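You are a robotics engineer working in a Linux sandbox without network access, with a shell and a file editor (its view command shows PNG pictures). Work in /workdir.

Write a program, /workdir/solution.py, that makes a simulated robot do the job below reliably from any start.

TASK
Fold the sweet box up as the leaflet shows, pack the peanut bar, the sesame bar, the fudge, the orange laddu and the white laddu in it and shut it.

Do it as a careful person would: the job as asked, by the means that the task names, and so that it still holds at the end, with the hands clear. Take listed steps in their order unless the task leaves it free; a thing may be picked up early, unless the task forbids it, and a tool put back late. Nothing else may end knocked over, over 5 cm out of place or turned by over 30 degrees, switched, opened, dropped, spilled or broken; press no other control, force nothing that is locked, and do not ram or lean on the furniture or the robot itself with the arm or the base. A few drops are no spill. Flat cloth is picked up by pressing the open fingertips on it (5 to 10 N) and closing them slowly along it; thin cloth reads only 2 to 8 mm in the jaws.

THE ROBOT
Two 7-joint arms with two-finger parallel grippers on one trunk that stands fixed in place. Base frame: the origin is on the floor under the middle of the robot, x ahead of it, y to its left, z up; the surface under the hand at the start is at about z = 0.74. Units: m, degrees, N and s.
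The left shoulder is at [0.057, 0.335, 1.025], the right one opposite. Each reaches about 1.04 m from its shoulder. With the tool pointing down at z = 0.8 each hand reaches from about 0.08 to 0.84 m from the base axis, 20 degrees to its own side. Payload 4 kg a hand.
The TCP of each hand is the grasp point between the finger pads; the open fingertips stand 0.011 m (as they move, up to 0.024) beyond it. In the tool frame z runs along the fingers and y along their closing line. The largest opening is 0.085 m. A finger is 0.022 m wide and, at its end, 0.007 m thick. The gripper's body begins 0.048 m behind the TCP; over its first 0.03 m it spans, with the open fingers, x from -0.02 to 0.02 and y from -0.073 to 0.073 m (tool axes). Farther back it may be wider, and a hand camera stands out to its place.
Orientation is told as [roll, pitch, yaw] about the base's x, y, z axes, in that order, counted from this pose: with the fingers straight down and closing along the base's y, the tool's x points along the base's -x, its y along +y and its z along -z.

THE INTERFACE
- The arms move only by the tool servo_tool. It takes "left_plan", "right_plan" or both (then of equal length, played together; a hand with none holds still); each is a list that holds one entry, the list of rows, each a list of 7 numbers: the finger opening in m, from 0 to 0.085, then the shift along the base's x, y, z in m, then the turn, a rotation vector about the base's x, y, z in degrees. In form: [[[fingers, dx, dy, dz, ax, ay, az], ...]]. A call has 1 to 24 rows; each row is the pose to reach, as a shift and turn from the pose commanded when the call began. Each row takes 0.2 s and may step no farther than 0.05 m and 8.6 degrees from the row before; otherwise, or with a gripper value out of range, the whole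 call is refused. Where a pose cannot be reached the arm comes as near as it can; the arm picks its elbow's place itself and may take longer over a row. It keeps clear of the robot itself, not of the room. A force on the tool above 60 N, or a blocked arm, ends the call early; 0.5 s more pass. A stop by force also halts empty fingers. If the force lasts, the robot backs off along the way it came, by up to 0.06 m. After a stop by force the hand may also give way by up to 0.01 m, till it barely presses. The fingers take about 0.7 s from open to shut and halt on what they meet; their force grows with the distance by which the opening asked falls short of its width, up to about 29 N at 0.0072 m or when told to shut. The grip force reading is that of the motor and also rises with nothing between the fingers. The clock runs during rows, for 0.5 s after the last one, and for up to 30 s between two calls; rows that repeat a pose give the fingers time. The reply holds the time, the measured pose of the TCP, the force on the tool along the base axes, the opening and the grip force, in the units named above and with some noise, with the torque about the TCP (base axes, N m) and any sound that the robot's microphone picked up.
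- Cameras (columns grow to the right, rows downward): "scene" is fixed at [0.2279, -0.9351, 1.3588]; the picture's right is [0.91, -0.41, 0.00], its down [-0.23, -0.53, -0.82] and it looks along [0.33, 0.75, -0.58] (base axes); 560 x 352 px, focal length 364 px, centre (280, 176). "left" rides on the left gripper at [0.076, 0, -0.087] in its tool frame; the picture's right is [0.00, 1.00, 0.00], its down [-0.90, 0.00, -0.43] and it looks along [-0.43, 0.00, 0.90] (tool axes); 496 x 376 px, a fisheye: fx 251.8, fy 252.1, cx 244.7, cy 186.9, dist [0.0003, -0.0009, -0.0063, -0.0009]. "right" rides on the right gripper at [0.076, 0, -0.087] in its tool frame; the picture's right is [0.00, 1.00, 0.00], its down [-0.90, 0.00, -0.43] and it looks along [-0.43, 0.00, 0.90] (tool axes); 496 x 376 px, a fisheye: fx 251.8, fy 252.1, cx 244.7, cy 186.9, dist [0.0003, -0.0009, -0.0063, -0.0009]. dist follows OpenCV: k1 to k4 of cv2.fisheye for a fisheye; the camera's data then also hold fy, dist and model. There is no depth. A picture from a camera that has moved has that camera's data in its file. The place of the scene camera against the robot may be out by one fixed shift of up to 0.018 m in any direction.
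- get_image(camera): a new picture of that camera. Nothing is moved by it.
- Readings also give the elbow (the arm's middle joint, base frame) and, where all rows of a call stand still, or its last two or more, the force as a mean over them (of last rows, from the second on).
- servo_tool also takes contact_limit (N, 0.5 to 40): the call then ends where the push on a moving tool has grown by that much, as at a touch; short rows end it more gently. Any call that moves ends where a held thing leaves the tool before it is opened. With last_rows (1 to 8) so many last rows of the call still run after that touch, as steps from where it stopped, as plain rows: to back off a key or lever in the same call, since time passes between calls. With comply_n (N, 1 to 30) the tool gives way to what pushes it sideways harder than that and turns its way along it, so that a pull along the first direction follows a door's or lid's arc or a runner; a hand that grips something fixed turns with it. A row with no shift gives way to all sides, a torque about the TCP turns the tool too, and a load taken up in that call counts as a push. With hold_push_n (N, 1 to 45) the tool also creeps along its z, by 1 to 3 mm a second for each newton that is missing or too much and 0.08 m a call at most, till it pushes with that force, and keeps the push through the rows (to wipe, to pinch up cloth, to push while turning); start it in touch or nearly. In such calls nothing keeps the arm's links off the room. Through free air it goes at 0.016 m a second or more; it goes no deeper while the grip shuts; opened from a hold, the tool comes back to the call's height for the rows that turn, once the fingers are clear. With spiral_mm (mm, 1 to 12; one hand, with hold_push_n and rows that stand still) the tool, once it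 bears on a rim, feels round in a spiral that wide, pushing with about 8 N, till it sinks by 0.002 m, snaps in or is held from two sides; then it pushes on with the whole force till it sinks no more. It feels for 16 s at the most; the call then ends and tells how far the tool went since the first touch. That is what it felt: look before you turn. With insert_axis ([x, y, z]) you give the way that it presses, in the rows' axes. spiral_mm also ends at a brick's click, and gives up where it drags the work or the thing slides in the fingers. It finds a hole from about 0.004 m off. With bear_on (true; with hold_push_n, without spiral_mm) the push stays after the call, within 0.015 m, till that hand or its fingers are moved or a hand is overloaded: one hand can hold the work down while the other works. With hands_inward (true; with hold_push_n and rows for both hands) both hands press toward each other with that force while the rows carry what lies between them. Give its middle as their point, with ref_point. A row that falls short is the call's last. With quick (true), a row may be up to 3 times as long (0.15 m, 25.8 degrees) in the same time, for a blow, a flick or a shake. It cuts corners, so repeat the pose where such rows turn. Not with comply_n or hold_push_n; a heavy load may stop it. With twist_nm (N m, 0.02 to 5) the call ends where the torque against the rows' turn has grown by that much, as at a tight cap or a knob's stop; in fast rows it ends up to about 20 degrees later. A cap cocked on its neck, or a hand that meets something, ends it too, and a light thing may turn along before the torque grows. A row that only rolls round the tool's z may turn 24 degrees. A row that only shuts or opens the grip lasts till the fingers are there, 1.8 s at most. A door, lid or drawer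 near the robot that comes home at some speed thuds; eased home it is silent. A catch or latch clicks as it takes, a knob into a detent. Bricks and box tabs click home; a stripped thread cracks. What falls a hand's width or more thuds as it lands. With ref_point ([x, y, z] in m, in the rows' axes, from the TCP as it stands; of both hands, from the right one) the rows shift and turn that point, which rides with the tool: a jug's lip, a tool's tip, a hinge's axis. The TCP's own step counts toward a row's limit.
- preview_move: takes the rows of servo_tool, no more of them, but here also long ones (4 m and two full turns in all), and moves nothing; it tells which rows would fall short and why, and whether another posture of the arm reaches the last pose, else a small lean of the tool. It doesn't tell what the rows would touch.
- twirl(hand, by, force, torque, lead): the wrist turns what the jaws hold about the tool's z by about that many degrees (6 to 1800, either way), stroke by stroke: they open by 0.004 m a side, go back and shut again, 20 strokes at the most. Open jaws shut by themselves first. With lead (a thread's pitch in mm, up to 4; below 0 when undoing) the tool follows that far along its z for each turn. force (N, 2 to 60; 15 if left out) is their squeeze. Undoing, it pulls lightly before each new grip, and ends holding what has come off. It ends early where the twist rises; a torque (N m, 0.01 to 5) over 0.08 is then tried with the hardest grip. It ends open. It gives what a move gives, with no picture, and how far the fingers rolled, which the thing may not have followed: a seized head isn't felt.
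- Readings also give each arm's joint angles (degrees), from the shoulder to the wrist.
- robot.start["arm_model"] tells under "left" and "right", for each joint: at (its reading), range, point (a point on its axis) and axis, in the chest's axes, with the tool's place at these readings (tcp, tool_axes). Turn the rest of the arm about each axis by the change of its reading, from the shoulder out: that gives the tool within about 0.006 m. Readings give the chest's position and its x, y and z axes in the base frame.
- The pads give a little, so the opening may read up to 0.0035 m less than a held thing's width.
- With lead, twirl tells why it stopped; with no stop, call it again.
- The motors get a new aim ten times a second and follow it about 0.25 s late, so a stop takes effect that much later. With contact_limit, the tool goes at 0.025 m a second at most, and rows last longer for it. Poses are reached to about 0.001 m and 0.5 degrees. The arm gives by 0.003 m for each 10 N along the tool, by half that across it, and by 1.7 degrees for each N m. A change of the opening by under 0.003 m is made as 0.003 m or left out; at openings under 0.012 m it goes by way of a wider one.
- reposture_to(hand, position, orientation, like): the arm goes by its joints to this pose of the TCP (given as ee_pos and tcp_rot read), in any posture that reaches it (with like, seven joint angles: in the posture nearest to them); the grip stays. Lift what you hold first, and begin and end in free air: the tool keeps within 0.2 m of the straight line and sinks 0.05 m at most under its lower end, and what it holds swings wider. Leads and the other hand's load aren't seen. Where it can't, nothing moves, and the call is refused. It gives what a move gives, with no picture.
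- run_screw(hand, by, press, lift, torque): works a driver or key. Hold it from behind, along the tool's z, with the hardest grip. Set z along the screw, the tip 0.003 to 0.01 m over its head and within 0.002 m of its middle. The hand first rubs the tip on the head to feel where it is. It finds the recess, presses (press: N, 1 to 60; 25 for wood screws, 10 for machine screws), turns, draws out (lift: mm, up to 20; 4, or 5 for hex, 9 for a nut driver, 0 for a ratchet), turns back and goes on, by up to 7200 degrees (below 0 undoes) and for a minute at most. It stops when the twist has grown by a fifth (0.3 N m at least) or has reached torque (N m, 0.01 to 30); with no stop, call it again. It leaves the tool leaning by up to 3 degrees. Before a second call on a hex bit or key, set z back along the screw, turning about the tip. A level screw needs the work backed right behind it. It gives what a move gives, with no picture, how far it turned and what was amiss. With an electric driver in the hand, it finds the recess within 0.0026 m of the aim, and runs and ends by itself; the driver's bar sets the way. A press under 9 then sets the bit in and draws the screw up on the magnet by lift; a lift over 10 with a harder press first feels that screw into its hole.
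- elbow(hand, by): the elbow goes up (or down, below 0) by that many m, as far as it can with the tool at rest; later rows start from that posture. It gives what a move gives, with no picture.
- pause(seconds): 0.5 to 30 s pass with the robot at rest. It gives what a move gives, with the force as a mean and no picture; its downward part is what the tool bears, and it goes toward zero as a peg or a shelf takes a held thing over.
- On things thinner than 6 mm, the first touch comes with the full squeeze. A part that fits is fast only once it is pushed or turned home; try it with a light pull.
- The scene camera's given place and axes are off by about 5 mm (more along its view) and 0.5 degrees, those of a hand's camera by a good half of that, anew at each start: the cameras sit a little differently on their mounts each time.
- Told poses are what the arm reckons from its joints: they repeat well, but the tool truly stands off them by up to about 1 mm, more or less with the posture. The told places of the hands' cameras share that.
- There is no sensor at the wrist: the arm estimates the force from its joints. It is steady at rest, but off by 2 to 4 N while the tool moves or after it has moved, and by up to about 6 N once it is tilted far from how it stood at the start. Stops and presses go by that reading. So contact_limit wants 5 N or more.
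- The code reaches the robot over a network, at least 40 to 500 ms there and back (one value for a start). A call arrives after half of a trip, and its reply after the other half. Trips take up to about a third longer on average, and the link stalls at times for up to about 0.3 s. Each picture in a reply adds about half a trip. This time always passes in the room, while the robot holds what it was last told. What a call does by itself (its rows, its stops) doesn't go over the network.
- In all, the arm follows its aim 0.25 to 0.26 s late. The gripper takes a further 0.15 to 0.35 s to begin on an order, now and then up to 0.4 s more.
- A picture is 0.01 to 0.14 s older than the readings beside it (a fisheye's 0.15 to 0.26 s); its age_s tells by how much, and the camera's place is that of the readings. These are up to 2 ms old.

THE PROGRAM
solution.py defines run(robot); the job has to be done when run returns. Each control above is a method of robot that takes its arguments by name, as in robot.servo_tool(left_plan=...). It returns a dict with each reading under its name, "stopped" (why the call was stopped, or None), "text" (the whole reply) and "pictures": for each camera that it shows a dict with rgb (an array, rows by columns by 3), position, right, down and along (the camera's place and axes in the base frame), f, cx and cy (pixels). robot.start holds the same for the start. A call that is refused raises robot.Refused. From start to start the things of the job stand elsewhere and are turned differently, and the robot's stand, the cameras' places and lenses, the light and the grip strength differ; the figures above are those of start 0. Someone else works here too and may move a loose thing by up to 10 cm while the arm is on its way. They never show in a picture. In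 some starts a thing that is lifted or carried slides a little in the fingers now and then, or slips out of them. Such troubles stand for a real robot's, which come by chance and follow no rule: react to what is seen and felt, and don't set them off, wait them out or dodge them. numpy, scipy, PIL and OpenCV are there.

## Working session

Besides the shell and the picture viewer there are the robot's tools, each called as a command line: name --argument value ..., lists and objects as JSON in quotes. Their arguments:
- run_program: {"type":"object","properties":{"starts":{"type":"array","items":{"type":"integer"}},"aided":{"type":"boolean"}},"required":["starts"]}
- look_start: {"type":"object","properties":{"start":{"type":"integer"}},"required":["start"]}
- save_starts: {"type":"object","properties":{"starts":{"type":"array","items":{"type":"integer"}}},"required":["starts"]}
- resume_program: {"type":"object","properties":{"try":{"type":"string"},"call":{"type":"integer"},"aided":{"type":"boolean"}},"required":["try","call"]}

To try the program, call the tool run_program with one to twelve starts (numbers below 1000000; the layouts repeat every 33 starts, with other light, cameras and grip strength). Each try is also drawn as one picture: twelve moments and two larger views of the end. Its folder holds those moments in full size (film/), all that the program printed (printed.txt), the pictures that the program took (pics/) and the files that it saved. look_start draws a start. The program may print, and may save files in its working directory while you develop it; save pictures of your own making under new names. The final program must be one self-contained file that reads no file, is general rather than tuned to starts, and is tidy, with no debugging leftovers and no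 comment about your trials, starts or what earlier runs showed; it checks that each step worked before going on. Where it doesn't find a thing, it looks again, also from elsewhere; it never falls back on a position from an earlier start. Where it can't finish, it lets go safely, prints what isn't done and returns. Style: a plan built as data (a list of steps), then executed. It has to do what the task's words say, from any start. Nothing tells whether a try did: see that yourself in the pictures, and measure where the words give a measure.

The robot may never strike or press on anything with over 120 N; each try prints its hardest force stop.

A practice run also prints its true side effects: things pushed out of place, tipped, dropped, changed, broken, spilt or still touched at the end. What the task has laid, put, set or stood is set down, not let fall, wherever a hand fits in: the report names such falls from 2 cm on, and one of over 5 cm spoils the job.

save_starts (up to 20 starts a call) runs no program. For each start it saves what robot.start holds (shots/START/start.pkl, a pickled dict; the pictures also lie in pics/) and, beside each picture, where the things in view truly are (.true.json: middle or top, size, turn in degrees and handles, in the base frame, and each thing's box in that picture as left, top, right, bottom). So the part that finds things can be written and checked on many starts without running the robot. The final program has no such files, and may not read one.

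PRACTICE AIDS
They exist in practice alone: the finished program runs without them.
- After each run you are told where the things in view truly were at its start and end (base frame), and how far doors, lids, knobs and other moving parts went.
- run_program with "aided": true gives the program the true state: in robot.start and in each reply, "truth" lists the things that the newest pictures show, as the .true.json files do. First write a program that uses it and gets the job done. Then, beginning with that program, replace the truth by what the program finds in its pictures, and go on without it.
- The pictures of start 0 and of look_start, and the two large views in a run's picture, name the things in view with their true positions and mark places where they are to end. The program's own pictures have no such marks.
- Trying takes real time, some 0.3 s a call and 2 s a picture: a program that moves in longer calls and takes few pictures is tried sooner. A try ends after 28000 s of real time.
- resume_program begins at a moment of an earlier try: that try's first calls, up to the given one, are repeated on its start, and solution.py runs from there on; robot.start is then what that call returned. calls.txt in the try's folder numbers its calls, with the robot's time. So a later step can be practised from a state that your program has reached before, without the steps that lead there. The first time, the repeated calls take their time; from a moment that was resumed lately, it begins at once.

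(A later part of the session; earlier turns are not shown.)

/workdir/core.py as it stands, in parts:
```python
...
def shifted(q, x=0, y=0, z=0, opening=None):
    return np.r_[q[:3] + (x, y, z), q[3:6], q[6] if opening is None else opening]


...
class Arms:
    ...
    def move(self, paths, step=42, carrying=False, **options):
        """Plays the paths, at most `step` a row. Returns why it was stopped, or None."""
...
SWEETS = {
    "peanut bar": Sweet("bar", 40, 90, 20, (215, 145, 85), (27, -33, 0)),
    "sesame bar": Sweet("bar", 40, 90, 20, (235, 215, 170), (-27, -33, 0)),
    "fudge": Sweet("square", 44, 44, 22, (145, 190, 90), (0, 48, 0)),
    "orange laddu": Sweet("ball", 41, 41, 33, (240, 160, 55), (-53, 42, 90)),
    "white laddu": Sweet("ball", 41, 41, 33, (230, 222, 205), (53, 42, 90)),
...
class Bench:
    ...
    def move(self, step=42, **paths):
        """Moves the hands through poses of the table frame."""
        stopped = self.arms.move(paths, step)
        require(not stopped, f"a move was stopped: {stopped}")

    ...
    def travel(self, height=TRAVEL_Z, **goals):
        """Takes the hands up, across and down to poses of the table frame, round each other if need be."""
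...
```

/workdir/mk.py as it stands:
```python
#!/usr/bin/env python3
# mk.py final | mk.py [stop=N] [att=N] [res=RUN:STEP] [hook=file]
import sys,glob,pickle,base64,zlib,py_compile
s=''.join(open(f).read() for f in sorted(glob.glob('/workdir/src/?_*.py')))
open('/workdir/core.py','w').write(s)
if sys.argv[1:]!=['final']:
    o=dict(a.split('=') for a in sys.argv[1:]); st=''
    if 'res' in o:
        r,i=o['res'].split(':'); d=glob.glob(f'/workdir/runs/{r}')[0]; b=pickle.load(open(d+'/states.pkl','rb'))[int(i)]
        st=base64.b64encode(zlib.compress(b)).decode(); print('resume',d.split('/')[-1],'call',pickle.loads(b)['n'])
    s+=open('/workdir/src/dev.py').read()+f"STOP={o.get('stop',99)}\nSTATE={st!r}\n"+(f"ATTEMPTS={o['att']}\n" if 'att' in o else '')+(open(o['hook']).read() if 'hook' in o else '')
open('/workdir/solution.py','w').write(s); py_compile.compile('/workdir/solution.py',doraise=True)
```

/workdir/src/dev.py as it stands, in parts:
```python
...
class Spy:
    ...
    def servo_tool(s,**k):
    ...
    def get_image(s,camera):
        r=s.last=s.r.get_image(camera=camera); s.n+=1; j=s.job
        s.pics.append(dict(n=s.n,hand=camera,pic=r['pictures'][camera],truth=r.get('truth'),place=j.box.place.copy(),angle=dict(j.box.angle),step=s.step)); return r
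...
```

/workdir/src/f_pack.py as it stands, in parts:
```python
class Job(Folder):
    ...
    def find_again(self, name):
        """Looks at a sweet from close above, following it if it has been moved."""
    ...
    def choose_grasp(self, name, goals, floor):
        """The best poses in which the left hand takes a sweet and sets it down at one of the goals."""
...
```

```bash
cd /workdir && ./lg 1 | head -120
```

```text
03/08:43
## 048_start19
== 17 pack the peanut bar (call 246, t 347)
247 pack:2 L-36,57,86 *wt78 *iw101 *bw26 *f45 *ns89 *nbe88 *nwi91 *fs89 *ffe90 *fbe89
V249 250 0.80 at [531.2 -86.1 -0.1] err [ 1.5 -0.2 0. ] fw=90/90 bw=25 f=46/45 ns=87/89 nfe=89 nbe=88/88 nwi=88 fs=90/89 ffe=89/90 fbe=89/89 fwi=89
250 find_again:8 L125,236,90 *fw90 *fwi89
S251 peanut 0.83 e[-1, 0]
254 carry:7 L155,225,7 w38.4 g5 fl(1 1 3)
255 carry:10 L26,-33,45 w38.4 g5
256 carry:11 L26,-33,10 w38.4 g5
== 18 pack the sesame bar (call 257, t 367)
V260 257 0.83 at [531.2 -85.4 -0.1] err [ 1.5 0.5 -0. ]
S262 sesame 0.87 e[0, 0]
265 carry:7 L123,383,7 w38.4 g7
266 carry:10 L-27,-33,46 w38.4 g7
267 carry:11 L-28,-33,10 w38.4 g6
== 19 pack the fudge (call 268, t 387)
V271 262 0.86 at [531.1 -84.8 -0. ] err [1.4 1.1 0. ]
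S273 fudge 0.78 e[0, 0]
276 carry:7 L-39,363,6 w37.9 g20
!! 277 stopped in row 1 (left hand): the held thing left the tool; the commanded pose is now the measured one
XX 277 pack the fudge: the fudge slipped out
V282 299 0.82 at [530. -85. 0.2] err [-0. 0.7 0.2] ffe=72
283 pack:2 L-35,56,85 *nfe90
V285 268 0.82 at [529.9 -84.3 0.1] err [0.1 1.6 0.2] ffe=72/90
S287
S289 orange 0.93 e[-2, 3] white 0.97 e[-3, 3]
S291 orange 0.93 e[-2, 3] white 0.98 e[0, 1]
S293 orange 0.93 e[-2, 3] white 0.98 e[0, 1]
S295 white 0.98 e[0, 1] fudge 0.77 e[-3, -1] orange 0.93 e[-1, 1]
S297
S299 orange 0.93 e[-1, 2] white 0.97 e[-2, 2]
S301 orange 0.93 e[-1, 2] white 0.98 e[0, 1]
S303 orange 0.93 e[-1, 2] white 0.98 e[0, 1]
S305 white 0.98 e[0, 1] fudge 0.77 e[-3, -1] orange 0.94 e[0, 1]
S307
S309 orange 0.93 e[-1, 2] white 0.97 e[-1, 2]
S311 orange 0.93 e[-1, 2] white 0.97 e[-1, 1]
S313 orange 0.93 e[-1, 2] white 0.97 e[-1, 1]
S315 white 0.97 e[-1, 1] fudge 0.77 e[-3, -1] orange 0.94 e[-1, 0]
S317
S319 orange 0.93 e[-1, 2] white 0.97 e[-2, 2]
S321 orange 0.93 e[-1, 2] white 0.98 e[-1, 1]
S323 orange 0.93 e[-1, 2] white 0.98 e[-1, 1]
S325 white 0.98 e[-1, 1] fudge 0.77 e[-2, -1] orange 0.94 e[0, 1]
XX 325 pack the fudge: the fudge isn't to be seen
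V330 302 0.83 at [529.4 -85. 0.2] err [-0.6 0.7 0.2]
V333 269 0.83 at [529.4 -84.5 0.1] err [-0.3 1.4 0.2] ffe=72/90
S335
S337 orange 0.93 e[-1, 1] white 0.97 e[-1, 2]
S339 orange 0.93 e[-1, 1] white 0.98 e[-1, 1]
S341 orange 0.93 e[-1, 1] white 0.98 e[-1, 1]
S343 white 0.98 e[-1, 1] fudge 0.77 e[-2, 1] orange 0.94 e[-1, 2]
S345
S347 orange 0.92 e[0, 1] white 0.96 e[2, 1]
S349 orange 0.92 e[0, 1] white 0.98 e[-1, 1]
S351 orange 0.92 e[0, 1] white 0.98 e[-1, 1]
S353 white 0.98 e[-1, 1] fudge 0.77 e[-3, 0] orange 0.93 e[-1, 1]
S355
S357 orange 0.93 e[-1, 2] white 0.97 e[-1, 2]
S359 orange 0.93 e[-1, 2] white 0.98 e[0, 1]
S361 orange 0.93 e[-1, 2] white 0.98 e[0, 1]
S363 white 0.98 e[0, 1] fudge 0.77 e[-2, -1] orange 0.94 e[0, 1]
S365
S367 orange 0.93 e[-1, 1] white 0.97 e[-2, 1]
S369 orange 0.93 e[-1, 1] white 0.97 e[-1, 1]
S371 orange 0.93 e[-1, 1] white 0.97 e[-1, 1]
S373 white 0.97 e[-1, 1] fudge 0.77 e[-2, 0] orange 0.93 e[-1, 1]
XX 373 pack the fudge: the fudge isn't to be seen
V378 302 0.83 at [529.5 -85.1 0.1] err [-0.5 0.6 0.1]
V381 268 0.82 at [529.4 -84.4 0.1] err [-0.3 1.5 0.2] ffe=72/90
S383
S385 orange 0.92 e[-1, 2] white 0.97 e[-1, 2]
S387 orange 0.92 e[-1, 2] white 0.97 e[0, 1]
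S389 orange 0.92 e[-1, 2] white 0.97 e[0, 1]
S391 white 0.97 e[0, 1] fudge 0.78 e[-2, 0] orange 0.93 e[0, 2]
S393
S395 orange 0.93 e[-1, 1] white 0.97 e[-1, 2]
S397 orange 0.93 e[-1, 1] white 0.98 e[-1, 1]
S399 orange 0.93 e[-1, 1] white 0.98 e[-1, 1]
S401 white 0.98 e[-1, 1] fudge 0.77 e[-2, 0] orange 0.94 e[-1, 1]
S403
S405 orange 0.92 e[-2, 1] white 0.97 e[-2, 1]
S407 orange 0.92 e[-2, 1] white 0.98 e[0, 0]
S409 orange 0.92 e[-2, 1] white 0.98 e[0, 0]
S411 white 0.98 e[0, 0] fudge 0.76 e[-2, -1] orange 0.93 e[-1, 0]
S413
S415 orange 0.93 e[-1, 2] white 0.97 e[-1, 2]
S417 orange 0.93 e[-1, 2] white 0.98 e[-1, 1]
S419 orange 0.93 e[-1, 2] white 0.98 e[-1, 1]
S421 white 0.98 e[-1, 1] fudge 0.77 e[-2, -2] orange 0.93 e[0, 0]
XX 421 pack the fudge: the fudge isn't to be seen
XX FAILED
```

```bash
cd /workdir && grep -E "^  27[2-8] " runs/048_start19/log.txt; python3 - <<'E'
import json,glob
for s in (0,19,5):
    for t in json.load(open(glob.glob(f'shots/{s}/pics/*scene.true.json')[0])):
        if isinstance(t,dict) and any(k in t['name'] for k in('fudge','laddu',' bar')): print(s,{k:v for k,v in t.items() if k not in('box',)})
E
grep -iE "grip|g[0-9]" runs/029*/log.txt | cut -c1-170 | head -30; ls runs/048_start19/pics | grep png | sed -n 9,16p
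```

```text
  272 find_again:8 t394 L-74,369,90
  274 carry:5 t398 L-39,363,42
  275 carry:6 t400 L-39,363,6
  276 carry:7 t401 L-39,363,6 w37.9 g20
  277 carry:10 t402 L-39,363,32
grip t=374 L 213.7 319.4 -0.0 |148 0 -0 w39.6 fl(0 2 4) fr(1 2 -1)
grip t=385 L 17.1 402.2 0.1 |70 -0 -1 w39.6 fl(4 -1 3) fr(1 2 -1)
grip t=396 L -14.7 262.3 0.1 |32 -0 -0 w43.6 fl(1 -2 3) fr(2 3 -1)
grip t=408 L -15.1 152.7 1.5 |269 -1 1 w40.3 fl(-0 1 -0) fr(2 2 -0)
grip t=418 L 149.4 236.6 1.4 |149 1 0 w40.0 fl(-0 -1 -0) fr(1 2 -0)
321_right.png
323_left.png
328_scene.png
331_left.png
332_right.png
334_left.png
335_right.png
337_left.png
```

```bash
cd /workdir && python3 - <<'E'
import pickle,numpy as np,cv2
O=pickle.load(open('runs/048_start19/out.pkl','rb'))
for p in O['pics']:
    if p['n'] in (273,287):
        print(p['n'],[t for t in p['truth'] if 'fudge' in t['name']])
print([ (t['name'],t.get('size')) for t in O['pics'][0]['truth'] if 'box' not in t['name']])
ims=[cv2.resize(p['pic']['rgb'][60:260,140:350,::-1],None,fx=3,fy=3,interpolation=cv2.INTER_CUBIC) for p in O['pics'] if p['n'] in (273,287)]
cv2.imwrite('tmp/m.png',np.hstack(ims))
E
grep -B6 -A6 "grip t=396" runs/029*/log.txt | cut -c1-200; grep -n -B3 -A12 "'grip'" runs/029*/solution.py | cut -c1-220 | tail -30
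```

```text
273 [{'name': 'fudge', 'centre': [0.493, 0.278, 0.751], 'size': [0.044, 0.044, 0.022], 'yaw': 94.0, 'tilt': 0, 'foot_top_z': [0.74, 0.762]}]
287 [{'name': 'fudge', 'centre': [0.492, 0.278, 0.751], 'size': [0.044, 0.044, 0.022], 'yaw': 94.0, 'tilt': 0, 'foot_top_z': [0.74, 0.762]}]
[('peanut bar', [0.04, 0.09, 0.02]), ('sesame bar', [0.04, 0.09, 0.02]), ('fudge', [0.044, 0.044, 0.022]), ('orange laddu', [0.041, 0.041, 0.033]), ('white laddu', [0.041, 0.041, 0.033])]
2.3
     T box[ 1. -1.  1.] y0 t0 bw=22 fw=90 iw=95 l=-2 lf=45 lfe=90 llw=88 rlw=89 wt=84
carry t=388 L -31.8 -30.5 64.9 |90 1 -1 w39.2 fl(1 0 0) fr(1 3 -2)
down t=390 L -31.1 -31.1 2.5 |90 1 -1 w39.2 fl(-1 -0 5) fr(1 3 -1)
free t=391 L -32.1 -31.2 70.5 |90 0 -0 w47.2 fl(-1 -1 0) fr(1 3 -1)
fudge t=394 L -14.9 263.4 -0.2 |32 -0 -0 w63.5 fl(0 -3 8) fr(2 3 -1)
grip t=396 L -14.7 262.3 0.1 |32 -0 -0 w43.6 fl(1 -2 3) fr(2 3 -1)
2.5
     T box[ 2. -1.  1.] y0 t0 fw=90 iw=95 l=-2 lf=45 lfe=90 llw=88 rlw=89 rs=89 wt=84
carry t=399 L -4.5 49.7 64.2 |90 1 -1 w43.2 fl(-0 -1 -0) fr(2 3 -1)
down t=400 L -4.8 49.7 2.8 |90 1 -0 w43.2 fl(-3 2 5) fr(2 3 -1)
free t=402 L -4.5 49.9 70.2 |90 1 -0 w51.1 fl(-0 -1 2) fr(2 3 -1)
orange t=407 L -15.2 151.9 0.9 |269 -1 1 w63.2 fl(-1 1 1) fr(2 2 -1)
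274-    for n,xy,yaw,w,z,slot,syaw in SW:
275-        p=(x.F.T@(np.r_[xy,.74]-x.o)*1000)[:2]; y=(yaw+90-x.yaw-syaw+90)%180-90+syaw
276-        x.go(left=[[*p,80,y,0,0,w+22],[*p,z,y,0,0,w+22]],tag=n)
277:        x.go(left=[[*p,z,y,0,0,w-1]]*3,tag='grip'); x.p(x.r['left_gripper_force']); x.pic('left')
278-        x.go(left=[[*p,75,y,0,0,w-1],[*slot,75,syaw,0,0,w-1]],tag='carry')
279-        x.go(left=[*slot,z+3.5,syaw,0,0,w-1],v=20,tag='down')
280-        x.go(left=[[*slot,z+3.5,syaw,0,0,w+7]]*3+[[*slot,80,syaw,0,0,w+7]],tag='free')
281-    o=(90,0,45); x.pic('scene','left'); trueframe(x)
282-    x.go(left=[[0,115,85,*o,60],[0,108,40,*o,60]],v=25,tag='stop')
283-    q=onlid(22,0,165,60,0,gap=18)
284-    x.go(right=[q+[0,-70,20,0,0,0,0],q],tag='under')
285-    x.go(right=[onlid(b,0,np.interp(b,(40,90),(165,140)),np.interp(b,(40,90),(60,55)),0,gap=np.interp(b,(22,45),(10,0))) for b in range(24,91,6)],v=25,tag='90'); x.pic('scene')
286-    x.go(right=[onlid(90,l,140,55,0) for l in (8,16,24,30)],v=25,tag='l30'); x.pic('scene')
287-    x.go(right=[onlid(90,l,np.interp(l,(30,40),(140,85)),55,np.interp(l,(30,35),(0,85))) for l in range(31,41,1)],v=15,tag='l40'); x.pic('scene','left')
288-    x.go(right=[straddle(a) for a in (45,40,35)],v=10,tag='a35'); x.pic('scene','left')
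```

View /workdir/tmp/m.png

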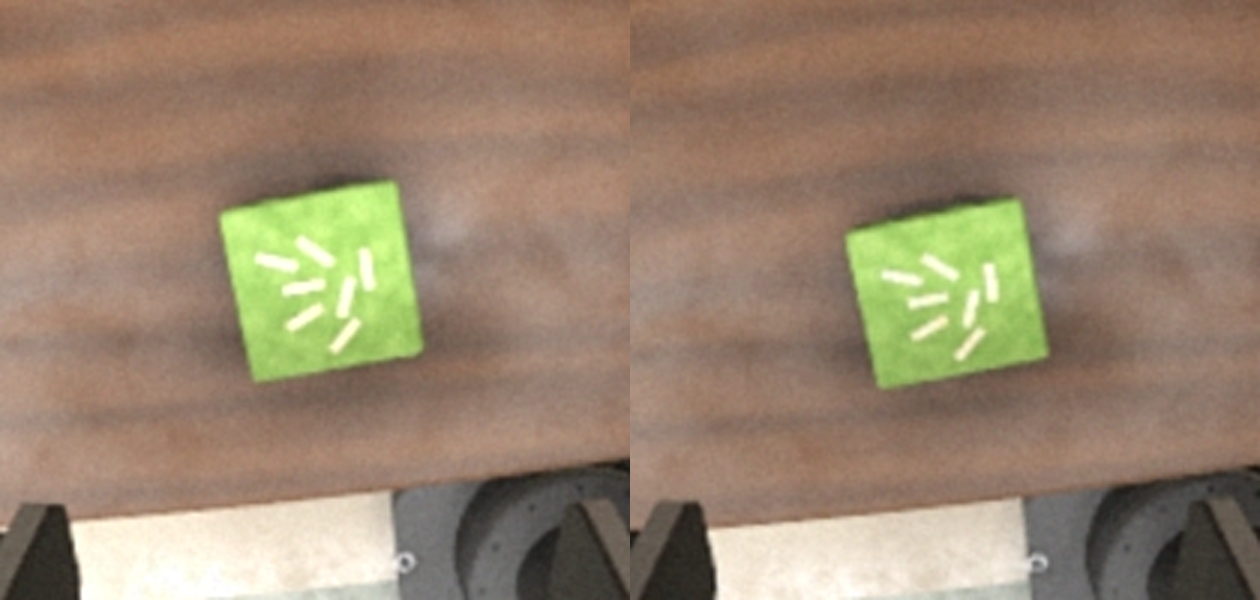

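```bash
cd /workdir; cat > tmp/h.py <<'E'
def HOOK(job,spy):
    for name in SWEETS:
        job.find_again(name); g=job.choose_grasp(name,[job.sweets[name]],0)
        if not g: continue
        pick=g.pick; w=SWEETS[name].width
        job.travel(left=pick)
        for d in (1,1.6,2.2,2.8,3.4,4.2):
            o=f'G {name} d{d}'; R=spy.r
            for k in range(3):
                r=R.servo_tool(left_plan=[[[(w-d)/1000,0,0,0,0,0,0]]*3]); o+=f" | {r['left_width']*1000-w:.1f} {r['left_gripper_force']:.1f}"+(' S' if r['stopped'] else '')
            spy.p(o); R.servo_tool(left_plan=[[[pick[6]/1000,0,0,0,0,0,0]]*2])
            if r['left_gripper_force']>15: break
        job.move(left=[shifted(pick,z=80)])
E
./mk.py stop=2 hook=tmp/h.py
```

```text
(no output)
```

run_program --starts '[19,0]' --aided true

```text
start 19: the program ran to its end; ended at 196 s after 133 calls; force stops 0; side effects: wj fudge broken; picture: runs/049_start19/film.png
truly, at the start (base frame, m): sweet box middle [0.613, -0.16, 0.741], turned 179.0 degrees; peanut bar middle [0.688, 0.139, 0.75], turned -86.0 degrees; sweet box inside top [0.613, -0.162, 0.743], turned 179.0 degrees; sesame bar middle [0.655, 0.297, 0.75], turned -92.0 degrees; fudge middle [0.493, 0.278, 0.751], turned 94.0 degrees; orange laddu middle [0.519, 0.138, 0.756], turned 178.0 degrees; white laddu middle [0.795, 0.105, 0.756], turned 117.0 degrees; sweet box right side middle [0.496, -0.158, 0.741], turned to 0.0 degrees (shut 90.0, open 0.0); sweet box right front ear middle [0.498, -0.036, 0.741], turned to -0.0 degrees (shut 90.0, open 0.0); sweet box right back ear middle [0.495, -0.28, 0.741], turned to 0.0 degrees (shut 90.0, open 0.0); sweet box front wall middle [0.615, -0.038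, 0.741], turned to -0.0 degrees (shut 90.0, open 0.0); sweet box wall top middle [0.615, -0.009, 0.741], turned to -0.0 degrees (shut 90.0, open 0.0); sweet box inner wall middle [0.616, 0.02, 0.741], turned to 0.0 degrees (shut 90.0, open 0.0); sweet box back wall middle [0.612, -0.282, 0.741], turned to -0.0 degrees (shut 90.0, open 0.0); sweet box left side middle [0.73, -0.162, 0.741], turned to 0.0 degrees (shut 90.0, open 0.0); sweet box left front ear middle [0.732, -0.039, 0.741], turned to -0.0 degrees (shut 90.0, open 0.0)
truly, at the end (base frame, m): sweet box middle [0.613, -0.16, 0.741], turned 179.0 degrees; peanut bar middle [0.688, 0.139, 0.75], turned -86.0 degrees; sweet box inside top [0.613, -0.162, 0.743], turned 179.0 degrees; sesame bar middle [0.654, 0.298, 0.75], turned -92.0 degrees; fudge middle [0.493, 0.278, 0.751], turned 94.0 degrees; orange laddu middle [0.517, 0.138, 0.756], turned 177.0 degrees; white laddu middle [0.795, 0.105, 0.756], turned 117.0 degrees; sweet box left front ear middle [0.732, -0.039, 0.741], turned to -0.0 degrees (shut 90.0, open 0.0); sweet box inner wall middle [0.616, 0.02, 0.741], turned to 0.0 degrees (shut 90.0, open 0.0); sweet box wall top middle [0.615, -0.009, 0.741], turned to -0.0 degrees (shut 90.0, open 0.0); sweet box front wall middle [0.615, -0.038, 0.741], turned to -0.0 degrees (shut 90.0, open 0.0); sweet box right back ear middle [0.495, -0.28, 0.741], turned to 0.0 degrees (shut 90.0, open 0.0); sweet box right lid wing middle [0.503, -0.401, 0.741], turned to 0.0 degrees (shut 90.0, open 0.0); sweet box right side middle [0.496, -0.158, 0.741], turned to 0.0 degrees (shut 90.0, open 0.0); sweet box left side middle [0.73, -0.162, 0.741], turned to 0.0 degrees (shut 90.0, open 0.0); sweet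 box back wall middle [0.612, -0.282, 0.741], turned to -0.0 degrees (shut 90.0, open 0.0)
truly, parts that move: sweet box right side turns from 90 (shut) to 0 (open) degrees: 0 at the start, 0 to 0 on the way, 0 at the end; sweet box right front ear turns from 90 (shut) to 0 (open) degrees: -0 at the start, -0 to -0 on the way, -0 at the end; sweet box right back ear turns from 90 (shut) to 0 (open) degrees: 0 at the start, 0 to 0 on the way, 0 at the end; sweet box front wall turns from 90 (shut) to 0 (open) degrees: -0 at the start, -0 to -0 on the way, -0 at the end; sweet box wall top turns from 90 (shut) to 0 (open) degrees: -0 at the start, -0 to -0 on the way, -0 at the end; sweet box inner wall turns from 90 (shut) to 0 (open) degrees: 0 at the start, 0 to 0 on the way, 0 at the end; sweet box back wall turns from 90 (shut) to 0 (open) degrees: -0 at the start, -0 to -0 on the way, -0 at the end; sweet box left side turns from 90 (shut) to 0 (open) degrees: 0 at the start, 0 to 0 on the way, 0 at the end

start 0: the program ran to its end; ended at 236 s after 158 calls; force stops 0; side effects: wj fudge broken; picture: runs/049_start0/film.png
truly, at the start (base frame, m): sweet box middle [0.576, -0.261, 0.741], turned -168.0 degrees; peanut bar middle [0.748, 0.195, 0.75], turned -121.0 degrees; sweet box inside top [0.576, -0.262, 0.743], turned -168.0 degrees; sesame bar middle [0.549, 0.277, 0.75], turned 161.0 degrees; fudge middle [0.521, 0.137, 0.751], turned 123.0 degrees; orange laddu middle [0.523, 0.026, 0.756], turned -5.0 degrees; white laddu middle [0.687, 0.113, 0.756], turned 163.0 degrees; sweet box front wall middle [0.551, -0.141, 0.741], turned to -0.0 degrees (shut 90.0, open 0.0); sweet box right front ear middle [0.437, -0.165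, 0.741], turned to -0.0 degrees (shut 90.0, open 0.0); sweet box wall top middle [0.545, -0.113, 0.741], turned to -0.0 degrees (shut 90.0, open 0.0); sweet box right side middle [0.461, -0.285, 0.741], turned to 0.0 degrees (shut 90.0, open 0.0); sweet box inner wall middle [0.539, -0.085, 0.741], turned to 0.0 degrees (shut 90.0, open 0.0); sweet box left front ear middle [0.666, -0.117, 0.741], turned to -0.0 degrees (shut 90.0, open 0.0); sweet box left side middle [0.691, -0.237, 0.741], turned to 0.0 degrees (shut 90.0, open 0.0); sweet box back wall middle [0.601, -0.38, 0.741], turned to -0.0 degrees (shut 90.0, open 0.0); sweet box right back ear middle [0.486, -0.404, 0.741], turned to 0.0 degrees (shut 90.0, open 0.0)
truly, at the end (base frame, m): sweet box middle [0.576, -0.261, 0.741], turned -168.0 degrees; peanut bar middle [0.748, 0.195, 0.75], turned -122.0 degrees; sweet box inside top [0.576, -0.262, 0.743], turned -168.0 degrees; sesame bar middle [0.549, 0.277, 0.75], turned 162.0 degrees; fudge middle [0.52, 0.136, 0.751], turned 124.0 degrees; orange laddu middle [0.522, 0.026, 0.756], turned -6.0 degrees; white laddu middle [0.685, 0.113, 0.756], turned 164.0 degrees; sweet box right side middle [0.461, -0.285, 0.741], turned to 0.0 degrees (shut 90.0, open 0.0); sweet box left front ear middle [0.666, -0.117, 0.741], turned to -0.0 degrees (shut 90.0, open 0.0); sweet box right back ear middle [0.486, -0.404, 0.741], turned to 0.0 degrees (shut 90.0, open 0.0); sweet box inner wall middle [0.539, -0.085, 0.741], turned to 0.0 degrees (shut 90.0, open 0.0); sweet box right front ear middle [0.437, -0.165, 0.741], turned to -0.0 degrees (shut 90.0, open 0.0); sweet box wall top middle [0.545, -0.113, 0.741], turned to -0.0 degrees (shut 90.0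, open 0.0); leaflet middle [0.891, -0.12, 0.873], turned -92.0 degrees; sweet box front wall middle [0.551, -0.141, 0.741], turned to -0.0 degrees (shut 90.0, open 0.0); sweet box back wall middle [0.601, -0.38, 0.741], turned to -0.0 degrees (shut 90.0, open 0.0)
truly, parts that move: sweet box front wall turns from 90 (shut) to 0 (open) degrees: -0 at the start, -0 to -0 on the way, -0 at the end; sweet box right front ear turns from 90 (shut) to 0 (open) degrees: -0 at the start, -0 to -0 on the way, -0 at the end; sweet box wall top turns from 90 (shut) to 0 (open) degrees: -0 at the start, -0 to -0 on the way, -0 at the end; sweet box right side turns from 90 (shut) to 0 (open) degrees: 0 at the start, 0 to 0 on the way, 0 at the end; sweet box inner wall turns from 90 (shut) to 0 (open) degrees: 0 at the start, 0 to 0 on the way, 0 at the end; sweet box left front ear turns from 90 (shut) to 0 (open) degrees: -0 at the start, -0 to -0 on the way, -0 at the end; sweet box left side turns from 90 (shut) to 0 (open) degrees: 0 at the start, 0 to 0 on the way, 0 at the end; sweet box back wall turns from 90 (shut) to 0 (open) degrees: -0 at the start, -0 to -0 on the way, -0 at the end
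```

```bash
cd /workdir && grep -hE "^(G|XX)" runs/049*/log.txt
```

```text
G peanut bar d1 | 0.0 0.6 | 0.0 0.5 | 0.0 0.5
G peanut bar d1.6 | -0.4 0.8 S | -1.7 0.2 | -1.7 0.0
G peanut bar d2.2 | -1.7 0.1 | -1.7 0.0 | -1.7 0.1
G peanut bar d2.8 | -2.4 0.2 | -2.4 0.0 | -2.4 0.4
G peanut bar d3.4 | -3.3 1.4 | -3.3 1.1 | -3.3 1.3
G peanut bar d4.2 | -3.3 2.5 | -3.3 2.5 | -3.3 2.4
G sesame bar d1 | -0.4 0.7 | -0.4 0.4 | -0.4 0.9
G sesame bar d1.6 | -0.8 2.2 S | -0.8 2.2 | -0.8 2.5
G sesame bar d2.2 | -0.8 2.1 | -0.8 2.8 | -0.8 2.3
G sesame bar d2.8 | -1.1 4.4 | -1.1 4.2 | -1.1 4.5
G sesame bar d3.4 | -1.7 4.4 | -1.7 5.1 | -1.7 5.0
G sesame bar d4.2 | -2.0 7.3 | -2.0 7.2 | -2.0 6.7
G fudge d1 | -0.4 1.5 | -0.4 1.0 | -0.4 0.5
G fudge d1.6 | -0.8 1.2 | -0.8 1.7 | -0.8 1.7
G fudge d2.2 | -1.2 2.2 | -1.2 2.3 | -1.2 1.6
G fudge d2.8 | -2.1 0.0 S | -2.4 0.1 | -2.4 0.0
G fudge d3.4 | -3.1 0.1 | -3.1 0.0 | -3.1 1.1
G fudge d4.2 | -4.0 0.8 | -4.0 0.8 | -4.0 0.6
G orange laddu d1 | -0.7 0.7 | -0.7 0.5 | -0.7 0.6
G orange laddu d1.6 | -1.0 1.6 | -1.0 0.6 | -1.0 1.7
G orange laddu d2.2 | -1.0 2.1 | -1.0 1.9 | -1.0 2.3
G orange laddu d2.8 | -1.0 2.7 | -1.0 2.0 | -1.0 2.8
G orange laddu d3.4 | -1.4 3.7 | -1.4 4.4 | -1.4 4.3
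G orange laddu d4.2 | -1.8 5.0 | -1.8 5.1 | -1.8 4.8
G white laddu d1 | -0.7 0.1 | -0.7 0.1 | -0.7 0.1
G white laddu d1.6 | -0.7 1.6 | -0.7 0.9 | -0.7 2.1
G white laddu d2.2 | 7.8 0.1 | -0.7 2.8 S | -0.7 2.7
G white laddu d2.8 | -0.7 5.7 | -0.7 5.8 | -0.7 6.1
G white laddu d3.4 | -0.7 6.1 | -0.7 5.9 | -0.7 5.7
G white laddu d4.2 | -0.7 8.3 | -0.7 8.4 | -0.7 7.8
G peanut bar d1 | -0.4 1.4 | -0.4 1.0 | -0.4 1.7
G peanut bar d1.6 | -0.9 2.1 | -0.9 1.8 | -0.9 2.9
G peanut bar d2.2 | -0.9 2.2 | -0.9 2.5 | -0.9 2.3
G peanut bar d2.8 | -1.1 4.5 | -1.1 4.5 | -1.1 4.9
G peanut bar d3.4 | -1.6 6.3 | -1.6 5.6 | -1.6 5.8
G peanut bar d4.2 | -2.1 8.2 | -2.1 7.9 | -2.1 7.9
G sesame bar d1 | -0.4 1.3 | -0.4 0.8 | -0.4 0.7
G sesame bar d1.6 | -0.9 2.3 | -0.9 2.1 | -0.9 2.2
G sesame bar d2.2 | -0.9 2.9 | -0.9 2.7 | -0.9 3.1
G sesame bar d2.8 | -1.1 4.3 | -1.1 5.1 | -1.1 4.5
G sesame bar d3.4 | -1.6 5.1 | -1.6 5.4 | -1.6 5.4
G sesame bar d4.2 | -2.1 7.5 | -2.1 7.9 | -2.1 7.8
G fudge d1 | -0.3 0.6 | -0.3 0.8 | -0.3 0.1
G fudge d1.6 | -0.8 1.5 | -0.8 1.3 | -0.8 1.6
G fudge d2.2 | -1.2 2.2 | -1.2 2.5 | -1.2 2.2
G fudge d2.8 | 5.9 2.2 S | -3.2 0.1 | -3.2 0.0
G fudge d3.4 | -3.2 0.0 | -3.2 0.0 | -3.2 0.1
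G fudge d4.2 | -4.0 0.7 | -4.0 0.7 | -4.0 1.3
G orange laddu d1 | -0.6 1.0 | -0.6 1.5 | -0.6 0.6
G orange laddu d1.6 | -0.6 1.1 | -0.6 2.2 | -0.6 2.1
G orange laddu d2.2 | -1.0 2.8 | -1.0 2.3 | -1.0 2.6
G orange laddu d2.8 | -1.0 2.7 | -1.0 2.8 | -1.0 2.4
G orange laddu d3.4 | -1.4 4.5 | -1.4 5.1 | -1.4 4.6
G orange laddu d4.2 | -1.4 6.0 | -1.4 5.5 | -1.4 5.9
```

```bash
cd /workdir && for s in 19 0; do awk '{t=$2; printf "%s:%.1f%s ", $1, t-p, ($4=="servo_tool"?"":"i"); p=t} END{print ""}' runs/049_start$s/calls.txt | cut -c130-1250; echo; done; awk '$1>=272 && $1<=278' runs/048_start19/calls.txt; head -3 runs/049_start0/calls.txt
```

```text
19:0.1i 20:6.2 21:0.0i 22:3.1 23:1.7 24:1.2 25:1.1 26:1.4 27:1.7 28:1.2 29:1.1 30:1.4 31:1.7 32:1.2 33:1.1 34:1.6 35:1.7 36:1.2 37:1.1 38:1.4 39:1.7 40:1.2 41:1.1 42:1.4 43:2.2 44:1.1 45:1.2 46:1.3 47:1.0 48:1.9 49:0.1i 50:2.6 51:1.5 52:1.2 53:1.1 54:1.6 55:1.7 56:1.2 57:1.1 58:1.4 59:1.6 60:1.2 61:1.1 62:1.4 63:1.7 64:1.2 65:1.1 66:1.4 67:1.5 68:1.2 69:1.3 70:1.7 71:2.1 72:1.1 73:1.2 74:1.3 75:1.0 76:2.1 77:0.0i 78:3.9 79:1.6 80:1.1 81:1.2 82:1.3 83:1.6 84:1.1 85:1.2 86:1.3 87:1.8 88:1.1 89:1.1 90:1.4 91:2.1 92:1.1 93:1.2 94:1.5 95:1.6 96:1.1 97:1.2 98:1.3 99:1.6 100:1.1 101:1.2 102:1.5 103:0.9 104:2.8 105:0.0i 106:4.5 107:1.7 108:1.2 109:1.1 110:1.4 111:1.5 112:1.2 113:1.1 114:1.4 115:1.6 116:1.1 117:1.2 118:1.3 119:1.6 120:1.1 121:1.1 122:1.4 123:1.7 124:1.2 125:1.1 126:1.4 127:1.5 128:1.2 129:1.1 130:1.4 131:1.1 132:3.3 133:0.0i 

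19:6.5 20:0.1i 21:3.3 22:1.6 23:1.2 24:1.2 25:1.4 26:1.9 27:1.1 28:1.2 29:1.4 30:1.6 31:1.2 32:1.1 33:1.6 34:1.6 35:1.2 36:1.1 37:1.4 38:1.8 39:1.3 40:1.1 41:1.6 42:1.6 43:1.2 44:1.2 45:1.4 46:0.9 47:2.7 48:0.1i 49:4.4 50:1.6 51:1.1 52:1.2 53:1.4 54:2.7 55:1.2 56:1.2 57:1.6 58:1.7 59:1.2 60:1.2 61:1.4 62:1.8 63:1.1 64:1.2 65:1.4 66:1.6 67:1.1 68:1.2 69:1.6 70:2.1 71:1.1 72:1.2 73:1.4 74:1.1 75:3.6 76:0.1i 77:2.9 78:1.6 79:1.2 80:1.2 81:1.3 82:1.6 83:1.2 84:1.2 85:1.6 86:1.5 87:1.2 88:1.2 89:1.3 90:2.0 91:1.2 92:1.2 93:1.5 94:1.6 95:1.2 96:1.1 97:1.8 98:1.6 99:1.2 100:1.2 101:1.5 102:1.2 103:1.7 104:0.1i 105:4.1 106:1.6 107:1.2 108:1.2 109:1.6 110:1.7 111:1.2 112:1.2 113:1.4 114:1.6 115:1.1 116:1.2 117:1.7 118:1.6 119:1.1 120:1.2 121:1.6 122:1.6 123:1.1 124:1.2 125:1.6 126:1.6 127:1.2 128:1.2 129:2.0 130:1.1 131:3.0 132:0.0i 133:4.0 134:1.6 135:1.2 136:1.2 137:1.3 138:1.6 139:1.2 140:1.2 141:1.4 142:2.1 143:0.6 144:1.1 145:1.6 146:2.5 147:1.2 148:1.1 149:1.4 150:1.8 151:1.2 152:1.1 153:1.6 154:1.8 155:1.2 156:1.1 157:1.4 158:1.8 

272 393.5 s servo_tool
273 393.6 s get_image
274 397.5 s servo_tool
275 399.5 s servo_tool
276 401.4 s servo_tool
277 402.2 s servo_tool
278 402.2 s get_image
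1 0.1 s get_image
2 0.2 s get_image
3 4.5 s servo_tool
```

```bash
cd /workdir && cat > tmp/h.py <<'E'
def HOOK(job,spy):
    R=spy.r
    for name,ds in (('fudge',(1.8,)*6+(3.3,)),('peanut bar',(1.6,1.6,3.3,3.3)),('white laddu',(2.2,3.3))):
        job.find_again(name); g=job.choose_grasp(name,[job.sweets[name]],0)
        pick=g.pick; w=SWEETS[name].width
        job.travel(left=pick); spy.p('G pick',pick.round())
        for d in ds:
            o=f'G {name} d{d}'
            r=R.servo_tool(left_plan=[[[(w-d)/1000,0,0,0.0015,0,0,0]]]); t0=r['t']
            try: pm=R.preview_move(left_plan=[[[(w-d)/1000,0,0,0,0,0,0]]]); ok='left_width' in pm
            except Exception as e: ok=False
            for k in range(14):
                o+=f" |{r['t']-t0:.2f} {r['left_width']*1000-w:.1f} {r['left_gripper_force']:.0f}"+(' S' if r['stopped'] else '')
                r=R.preview_move(left_plan=[[[(w-d)/1000,0,0,0,0,0,0]]]) if ok else R.get_image(camera='scene')
            spy.p(o); R.servo_tool(left_plan=[[[pick[6]/1000,0,0,-0.0015,0,0,0]]*3])
        job.move(left=[shifted(pick,z=80)])
E
./mk.py stop=2 hook=tmp/h.py res=049_start19:2
```

```text
resume 049_start19 call 19
```

resume_program --try "049_start19" --call 19

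```text
start 19: the program ran to its end; ended at 40 s after 6 calls; force stops 0; side effects: wj fudge is still touched; picture: runs/050_start19/film.png
truly, at the start (base frame, m): sweet box middle [0.613, -0.16, 0.741], turned 179.0 degrees; peanut bar middle [0.688, 0.139, 0.75], turned -86.0 degrees; sweet box inside top [0.613, -0.162, 0.743], turned 179.0 degrees; sesame bar middle [0.655, 0.297, 0.75], turned -92.0 degrees; fudge middle [0.493, 0.278, 0.751], turned 94.0 degrees; orange laddu middle [0.519, 0.138, 0.756], turned 178.0 degrees; white laddu middle [0.795, 0.105, 0.756], turned 117.0 degrees; sweet box right side middle [0.496, -0.158, 0.741], turned to 0.0 degrees (shut 90.0, open 0.0); sweet box right front ear middle [0.498, -0.036, 0.741], turned to -0.0 degrees (shut 90.0, open 0.0); sweet box right back ear middle [0.495, -0.28, 0.741], turned to 0.0 degrees (shut 90.0, open 0.0); sweet box front wall middle [0.615, -0.038, 0.741], turned to -0.0 degrees (shut 90.0, open 0.0); sweet box wall top middle [0.615, -0.009, 0.741], turned to -0.0 degrees (shut 90.0, open 0.0); sweet box inner wall middle [0.616, 0.02, 0.741], turned to 0.0 degrees (shut 90.0, open 0.0); sweet box back wall middle [0.612, -0.282, 0.741], turned to -0.0 degrees (shut 90.0, open 0.0); sweet box left side middle [0.73, -0.162, 0.741], turned to 0.0 degrees (shut 90.0, open 0.0); sweet box left front ear middle [0.732, -0.039, 0.741], turned to -0.0 degrees (shut 90.0, open 0.0)
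truly, at the end (base frame, m): sweet box middle [0.613, -0.16, 0.741], turned 179.0 degrees; peanut bar middle [0.688, 0.139, 0.75], turned -86.0 degrees; sweet box inside top [0.613, -0.162, 0.743], turned 179.0 degrees; sesame bar middle [0.655, 0.297, 0.75], turned -92.0 degrees; fudge middle [0.493, 0.278, 0.751], turned 94.0 degrees; orange laddu middle [0.519, 0.138, 0.756], turned 178.0 degrees; white laddu middle [0.795, 0.105, 0.756], turned 117.0 degrees; sweet box right back ear middle [0.495, -0.28, 0.741], turned to 0.0 degrees (shut 90.0, open 0.0); sweet box right lid wing middle [0.503, -0.401, 0.741], turned to 0.0 degrees (shut 90.0, open 0.0); sweet box inner wall middle [0.616, 0.02, 0.741], turned to 0.0 degrees (shut 90.0, open 0.0); sweet box right side middle [0.496, -0.158, 0.741], turned to 0.0 degrees (shut 90.0, open 0.0); sweet box wall top middle [0.615, -0.009, 0.741], turned to -0.0 degrees (shut 90.0, open 0.0); sweet box right front ear middle [0.498, -0.036, 0.741], turned to -0.0 degrees (shut 90.0, open 0.0); sweet box back wall middle [0.612, -0.282, 0.741], turned to -0.0 degrees (shut 90.0, open 0.0); sweet box lid middle [0.61, -0.399, 0.741], turned to 0.0 degrees (shut 90.0, open 0.0); sweet box front wall middle [0.615, -0.038, 0.741], turned to -0.0 degrees (shut 90.0, open 0.0)
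truly, parts that move: sweet box right side turns from 90 (shut) to 0 (open) degrees: 0 at the start, 0 to 0 on the way, 0 at the end; sweet box right front ear turns from 90 (shut) to 0 (open) degrees: -0 at the start, -0 to -0 on the way, -0 at the end; sweet box right back ear turns from 90 (shut) to 0 (open) degrees: 0 at the start, 0 to 0 on the way, 0 at the end; sweet box front wall turns from 90 (shut) to 0 (open) degrees: -0 at the start, -0 to -0 on the way, -0 at the end; sweet box wall top turns from 90 (shut) to 0 (open) degrees: -0 at the start, -0 to -0 on the way, -0 at the end; sweet box inner wall turns from 90 (shut) to 0 (open) degrees: 0 at the start, 0 to 0 on the way, 0 at the end; sweet box back wall turns from 90 (shut) to 0 (open) degrees: -0 at the start, -0 to -0 on the way, -0 at the end; sweet box left side turns from 90 (shut) to 0 (open) degrees: 0 at the start, 0 to 0 on the way, 0 at the end
```

```bash
cd /workdir && grep -hE "^(G|XX)" -A0 runs/050*/log.txt; tail -3 runs/050*/log.txt | cut -c1-200
```

```text
G pick [493. 278.   6.  94.  -0.   0.  64.]
XX Traceback (most recent call last):
            ~^^^^^
KeyError: 't'
```

```bash
cd /workdir && cat > tmp/h.py <<'E'
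def HOOK(job,spy):
    R=spy.r; S=[]
    for name,ds in (('fudge',(1.8,)*6+(3.3,)),('peanut bar',(1.6,1.6,3.3))):
        job.find_again(name); g=job.choose_grasp(name,[job.sweets[name]],0)
        pick=g.pick; w=SWEETS[name].width
        job.travel(left=pick); spy.p('G pick',pick.round())
        for i,d in enumerate(ds):
            o=f'G {name} d{d}'
            r=R.servo_tool(left_plan=[[[(w-d)/1000,0,0,0.0015,0,0,0]]]); t0=r['t']
            f=lambda r:f" |{r['t']-t0:.2f} {r['left_width']*1000-w:.1f} {r['left_gripper_force']:.0f}"+(' S' if r['stopped'] else '')
            o+=f(r)
            if i in (0,1,6):
                ims=[]
                for k in range(12): r=R.get_image(camera='left'); ims.append(r['pictures']['left']['rgb'][190:280,170:320])
                S.append(np.hstack(ims))
                if not S[1:]: spy.p('G',list(r),r['text'][:300])
            for k in range(3): o+=f(R.pause(seconds=.5))
            spy.p(o); R.servo_tool(left_plan=[[[pick[6]/1000,0,0,-0.0015,0,0,0]]*3])
        job.move(left=[shifted(pick,z=80)])
    cv2.imwrite('strip.png',np.vstack(S)[...,::-1])
E
./mk.py stop=2 hook=tmp/h.py res=049_start19:2
```

```text
resume 049_start19 call 19
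```

resume_program --try "049_start19" --call 19

```text
start 19: the program ran to its end; ended at 106 s after 118 calls; force stops 0; side effects: wj fudge broken; picture: runs/051_start19/film.png
truly, at the start (base frame, m): sweet box middle [0.613, -0.16, 0.741], turned 179.0 degrees; peanut bar middle [0.688, 0.139, 0.75], turned -86.0 degrees; sweet box inside top [0.613, -0.162, 0.743], turned 179.0 degrees; sesame bar middle [0.655, 0.297, 0.75], turned -92.0 degrees; fudge middle [0.493, 0.278, 0.751], turned 94.0 degrees; orange laddu middle [0.519, 0.138, 0.756], turned 178.0 degrees; white laddu middle [0.795, 0.105, 0.756], turned 117.0 degrees; sweet box right side middle [0.496, -0.158, 0.741], turned to 0.0 degrees (shut 90.0, open 0.0); sweet box right front ear middle [0.498, -0.036, 0.741], turned to -0.0 degrees (shut 90.0, open 0.0); sweet box right back ear middle [0.495, -0.28, 0.741], turned to 0.0 degrees (shut 90.0, open 0.0); sweet box front wall middle [0.615, -0.038, 0.741], turned to -0.0 degrees (shut 90.0, open 0.0); sweet box wall top middle [0.615, -0.009, 0.741], turned to -0.0 degrees (shut 90.0, open 0.0); sweet box inner wall middle [0.616, 0.02, 0.741], turned to 0.0 degrees (shut 90.0, open 0.0); sweet box back wall middle [0.612, -0.282, 0.741], turned to -0.0 degrees (shut 90.0, open 0.0); sweet box left side middle [0.73, -0.162, 0.741], turned to 0.0 degrees (shut 90.0, open 0.0); sweet box left front ear middle [0.732, -0.039, 0.741], turned to -0.0 degrees (shut 90.0, open 0.0)
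truly, at the end (base frame, m): sweet box middle [0.613, -0.16, 0.741], turned 179.0 degrees; peanut bar middle [0.688, 0.139, 0.75], turned -86.0 degrees; sweet box inside top [0.613, -0.162, 0.743], turned 179.0 degrees; sesame bar middle [0.655, 0.297, 0.75], turned -92.0 degrees; fudge middle [0.494, 0.278, 0.751], turned 94.0 degrees; orange laddu middle [0.519, 0.138, 0.756], turned 178.0 degrees; white laddu middle [0.795, 0.105, 0.756], turned 117.0 degrees; sweet box inner wall middle [0.616, 0.02, 0.741], turned to 0.0 degrees (shut 90.0, open 0.0); sweet box wall top middle [0.615, -0.009, 0.741], turned to -0.0 degrees (shut 90.0, open 0.0); sweet box left front ear middle [0.732, -0.039, 0.741], turned to -0.0 degrees (shut 90.0, open 0.0); sweet box front wall middle [0.615, -0.038, 0.741], turned to -0.0 degrees (shut 90.0, open 0.0); sweet box right back ear middle [0.495, -0.28, 0.741], turned to 0.0 degrees (shut 90.0, open 0.0); sweet box right lid wing middle [0.503, -0.401, 0.741], turned to 0.0 degrees (shut 90.0, open 0.0); sweet box right front ear middle [0.498, -0.036, 0.741], turned to -0.0 degrees (shut 90.0, open 0.0); sweet box right side middle [0.496, -0.158, 0.741], turned to 0.0 degrees (shut 90.0, open 0.0); sweet box back wall middle [0.612, -0.282, 0.741], turned to -0.0 degrees (shut 90.0, open 0.0)
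truly, parts that move: sweet box right side turns from 90 (shut) to 0 (open) degrees: 0 at the start, 0 to 0 on the way, 0 at the end; sweet box right front ear turns from 90 (shut) to 0 (open) degrees: -0 at the start, -0 to -0 on the way, -0 at the end; sweet box right back ear turns from 90 (shut) to 0 (open) degrees: 0 at the start, 0 to 0 on the way, 0 at the end; sweet box front wall turns from 90 (shut) to 0 (open) degrees: -0 at the start, -0 to -0 on the way, -0 at the end; sweet box wall top turns from 90 (shut) to 0 (open) degrees: -0 at the start, -0 to -0 on the way, -0 at the end; sweet box inner wall turns from 90 (shut) to 0 (open) degrees: 0 at the start, 0 to 0 on the way, 0 at the end; sweet box back wall turns from 90 (shut) to 0 (open) degrees: -0 at the start, -0 to -0 on the way, -0 at the end; sweet box left side turns from 90 (shut) to 0 (open) degrees: 0 at the start, 0 to 0 on the way, 0 at the end
```

```bash
cd /workdir && grep -hE "^(G|XX)" -A0 runs/051*/log.txt; tail -1 runs/051*/log.txt | cut -c1-200
```

```text
G pick [493. 279.   6.  94.  -0.   0.  64.]
G ['stopped', 'text', 'taken', 'pictures'] taken
G fudge d1.8 |0.00 -0.8 2 |1.90 -0.8 2 |3.00 -0.8 2 |4.00 -0.8 2
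G fudge d1.8 |0.00 -1.2 2 |2.00 -1.2 3 |3.00 -1.2 2 |4.10 -1.2 2
G fudge d1.8 |0.00 -6.1 17 |1.00 -1.6 0 |2.10 -1.6 0 |3.10 -1.6 0
G fudge d1.8 |0.00 -1.6 0 |1.10 -1.6 0 |2.10 -1.6 0 |3.20 -1.6 0
G fudge d1.8 |0.00 -1.6 0 |1.00 -1.6 0 |2.10 -1.6 0 |3.10 -1.6 0
G fudge d1.8 |0.00 -1.6 0 |1.10 -1.6 0 |2.10 -1.6 0 |3.10 -1.6 0
G fudge d3.3 |0.00 -3.2 1 |2.00 -3.2 1 |3.10 -3.2 1 |4.10 -3.2 1
--
G pick [688. 139.   6. 184.  -0.   0.  60.]
G peanut bar d1.6 |0.00 -0.9 2 |2.00 -0.9 2 |3.00 -0.9 2 |4.10 -0.9 2
G peanut bar d1.6 |0.00 -0.9 2 |2.00 -0.9 3 |3.00 -0.9 3 |4.10 -0.9 2
G peanut bar d3.3 |0.00 -1.1 4 |1.00 -1.1 4 |2.10 -1.1 5 |3.10 -1.1 4
  27 HOOK:18 t106 L71,299,86
```

View /workdir/runs/051_start19/strip.png

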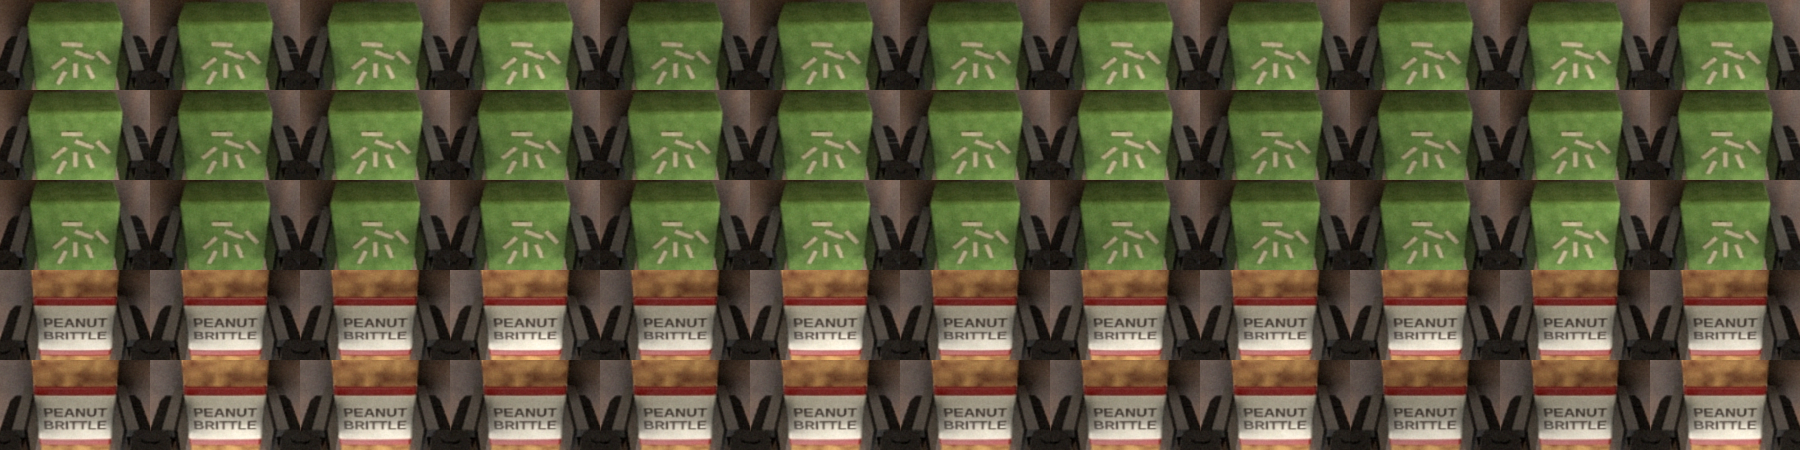

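```bash
cd /workdir; cat > solution.py <<'E'
import numpy as np,pickle
def run(R):
    D=[]
    def go(rows):
        r=R.servo_tool(left_plan=[rows]); return (r['t'],r['left_width']*1000-42,r['left_gripper_force'],bool(r['stopped']))
    for i in range(28):
        for v,(a,dz) in enumerate(((64,0),(52,0),(46,0),(64,.006))):
            o=go([[a/1000,0,0,-dz,0,0,0]]); n=1+i%3
            c=go([[.042,0,0,dz,0,0,0]]*n); X=[c]
            while abs(X[-1][1])>0.6 and len(X)<4: X.append(go([[.042,0,0,0,0,0,0]]))
            D.append((v,n,o,X))
    pickle.dump(D,open('d.pkl','wb'))
E
cat > tmp/an.py <<'E'
import pickle,glob,sys,numpy as np
for d in sorted(glob.glob('runs/'+sys.argv[1]+'*')):
    D=pickle.load(open(d+'/d.pkl','rb')); print(d)
    for v in sorted({x[0] for x in D}):
        E=[x for x in D if x[0]==v]; T=np.array([X[0][0]-o[0]-.2*n for _,n,o,X in E]); m=np.median(T); om=np.median([x[2][1] for x in E])
        print(' v',v,'n',len(E),'med',round(m,2),'slow',np.sum(T>m+.25))
        for t,(_,n,o,X) in zip(T,E):
            if len(X)>1 or X[0][3] or abs(o[1]-om)>.6: print(f'   n{n} T{t:.1f} from {o[1]:.1f}:',*[f"{x[1]:.1f}/{x[2]:.0f}{'S'*x[3]}" for x in X])
E
```

```text
(no output)
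```

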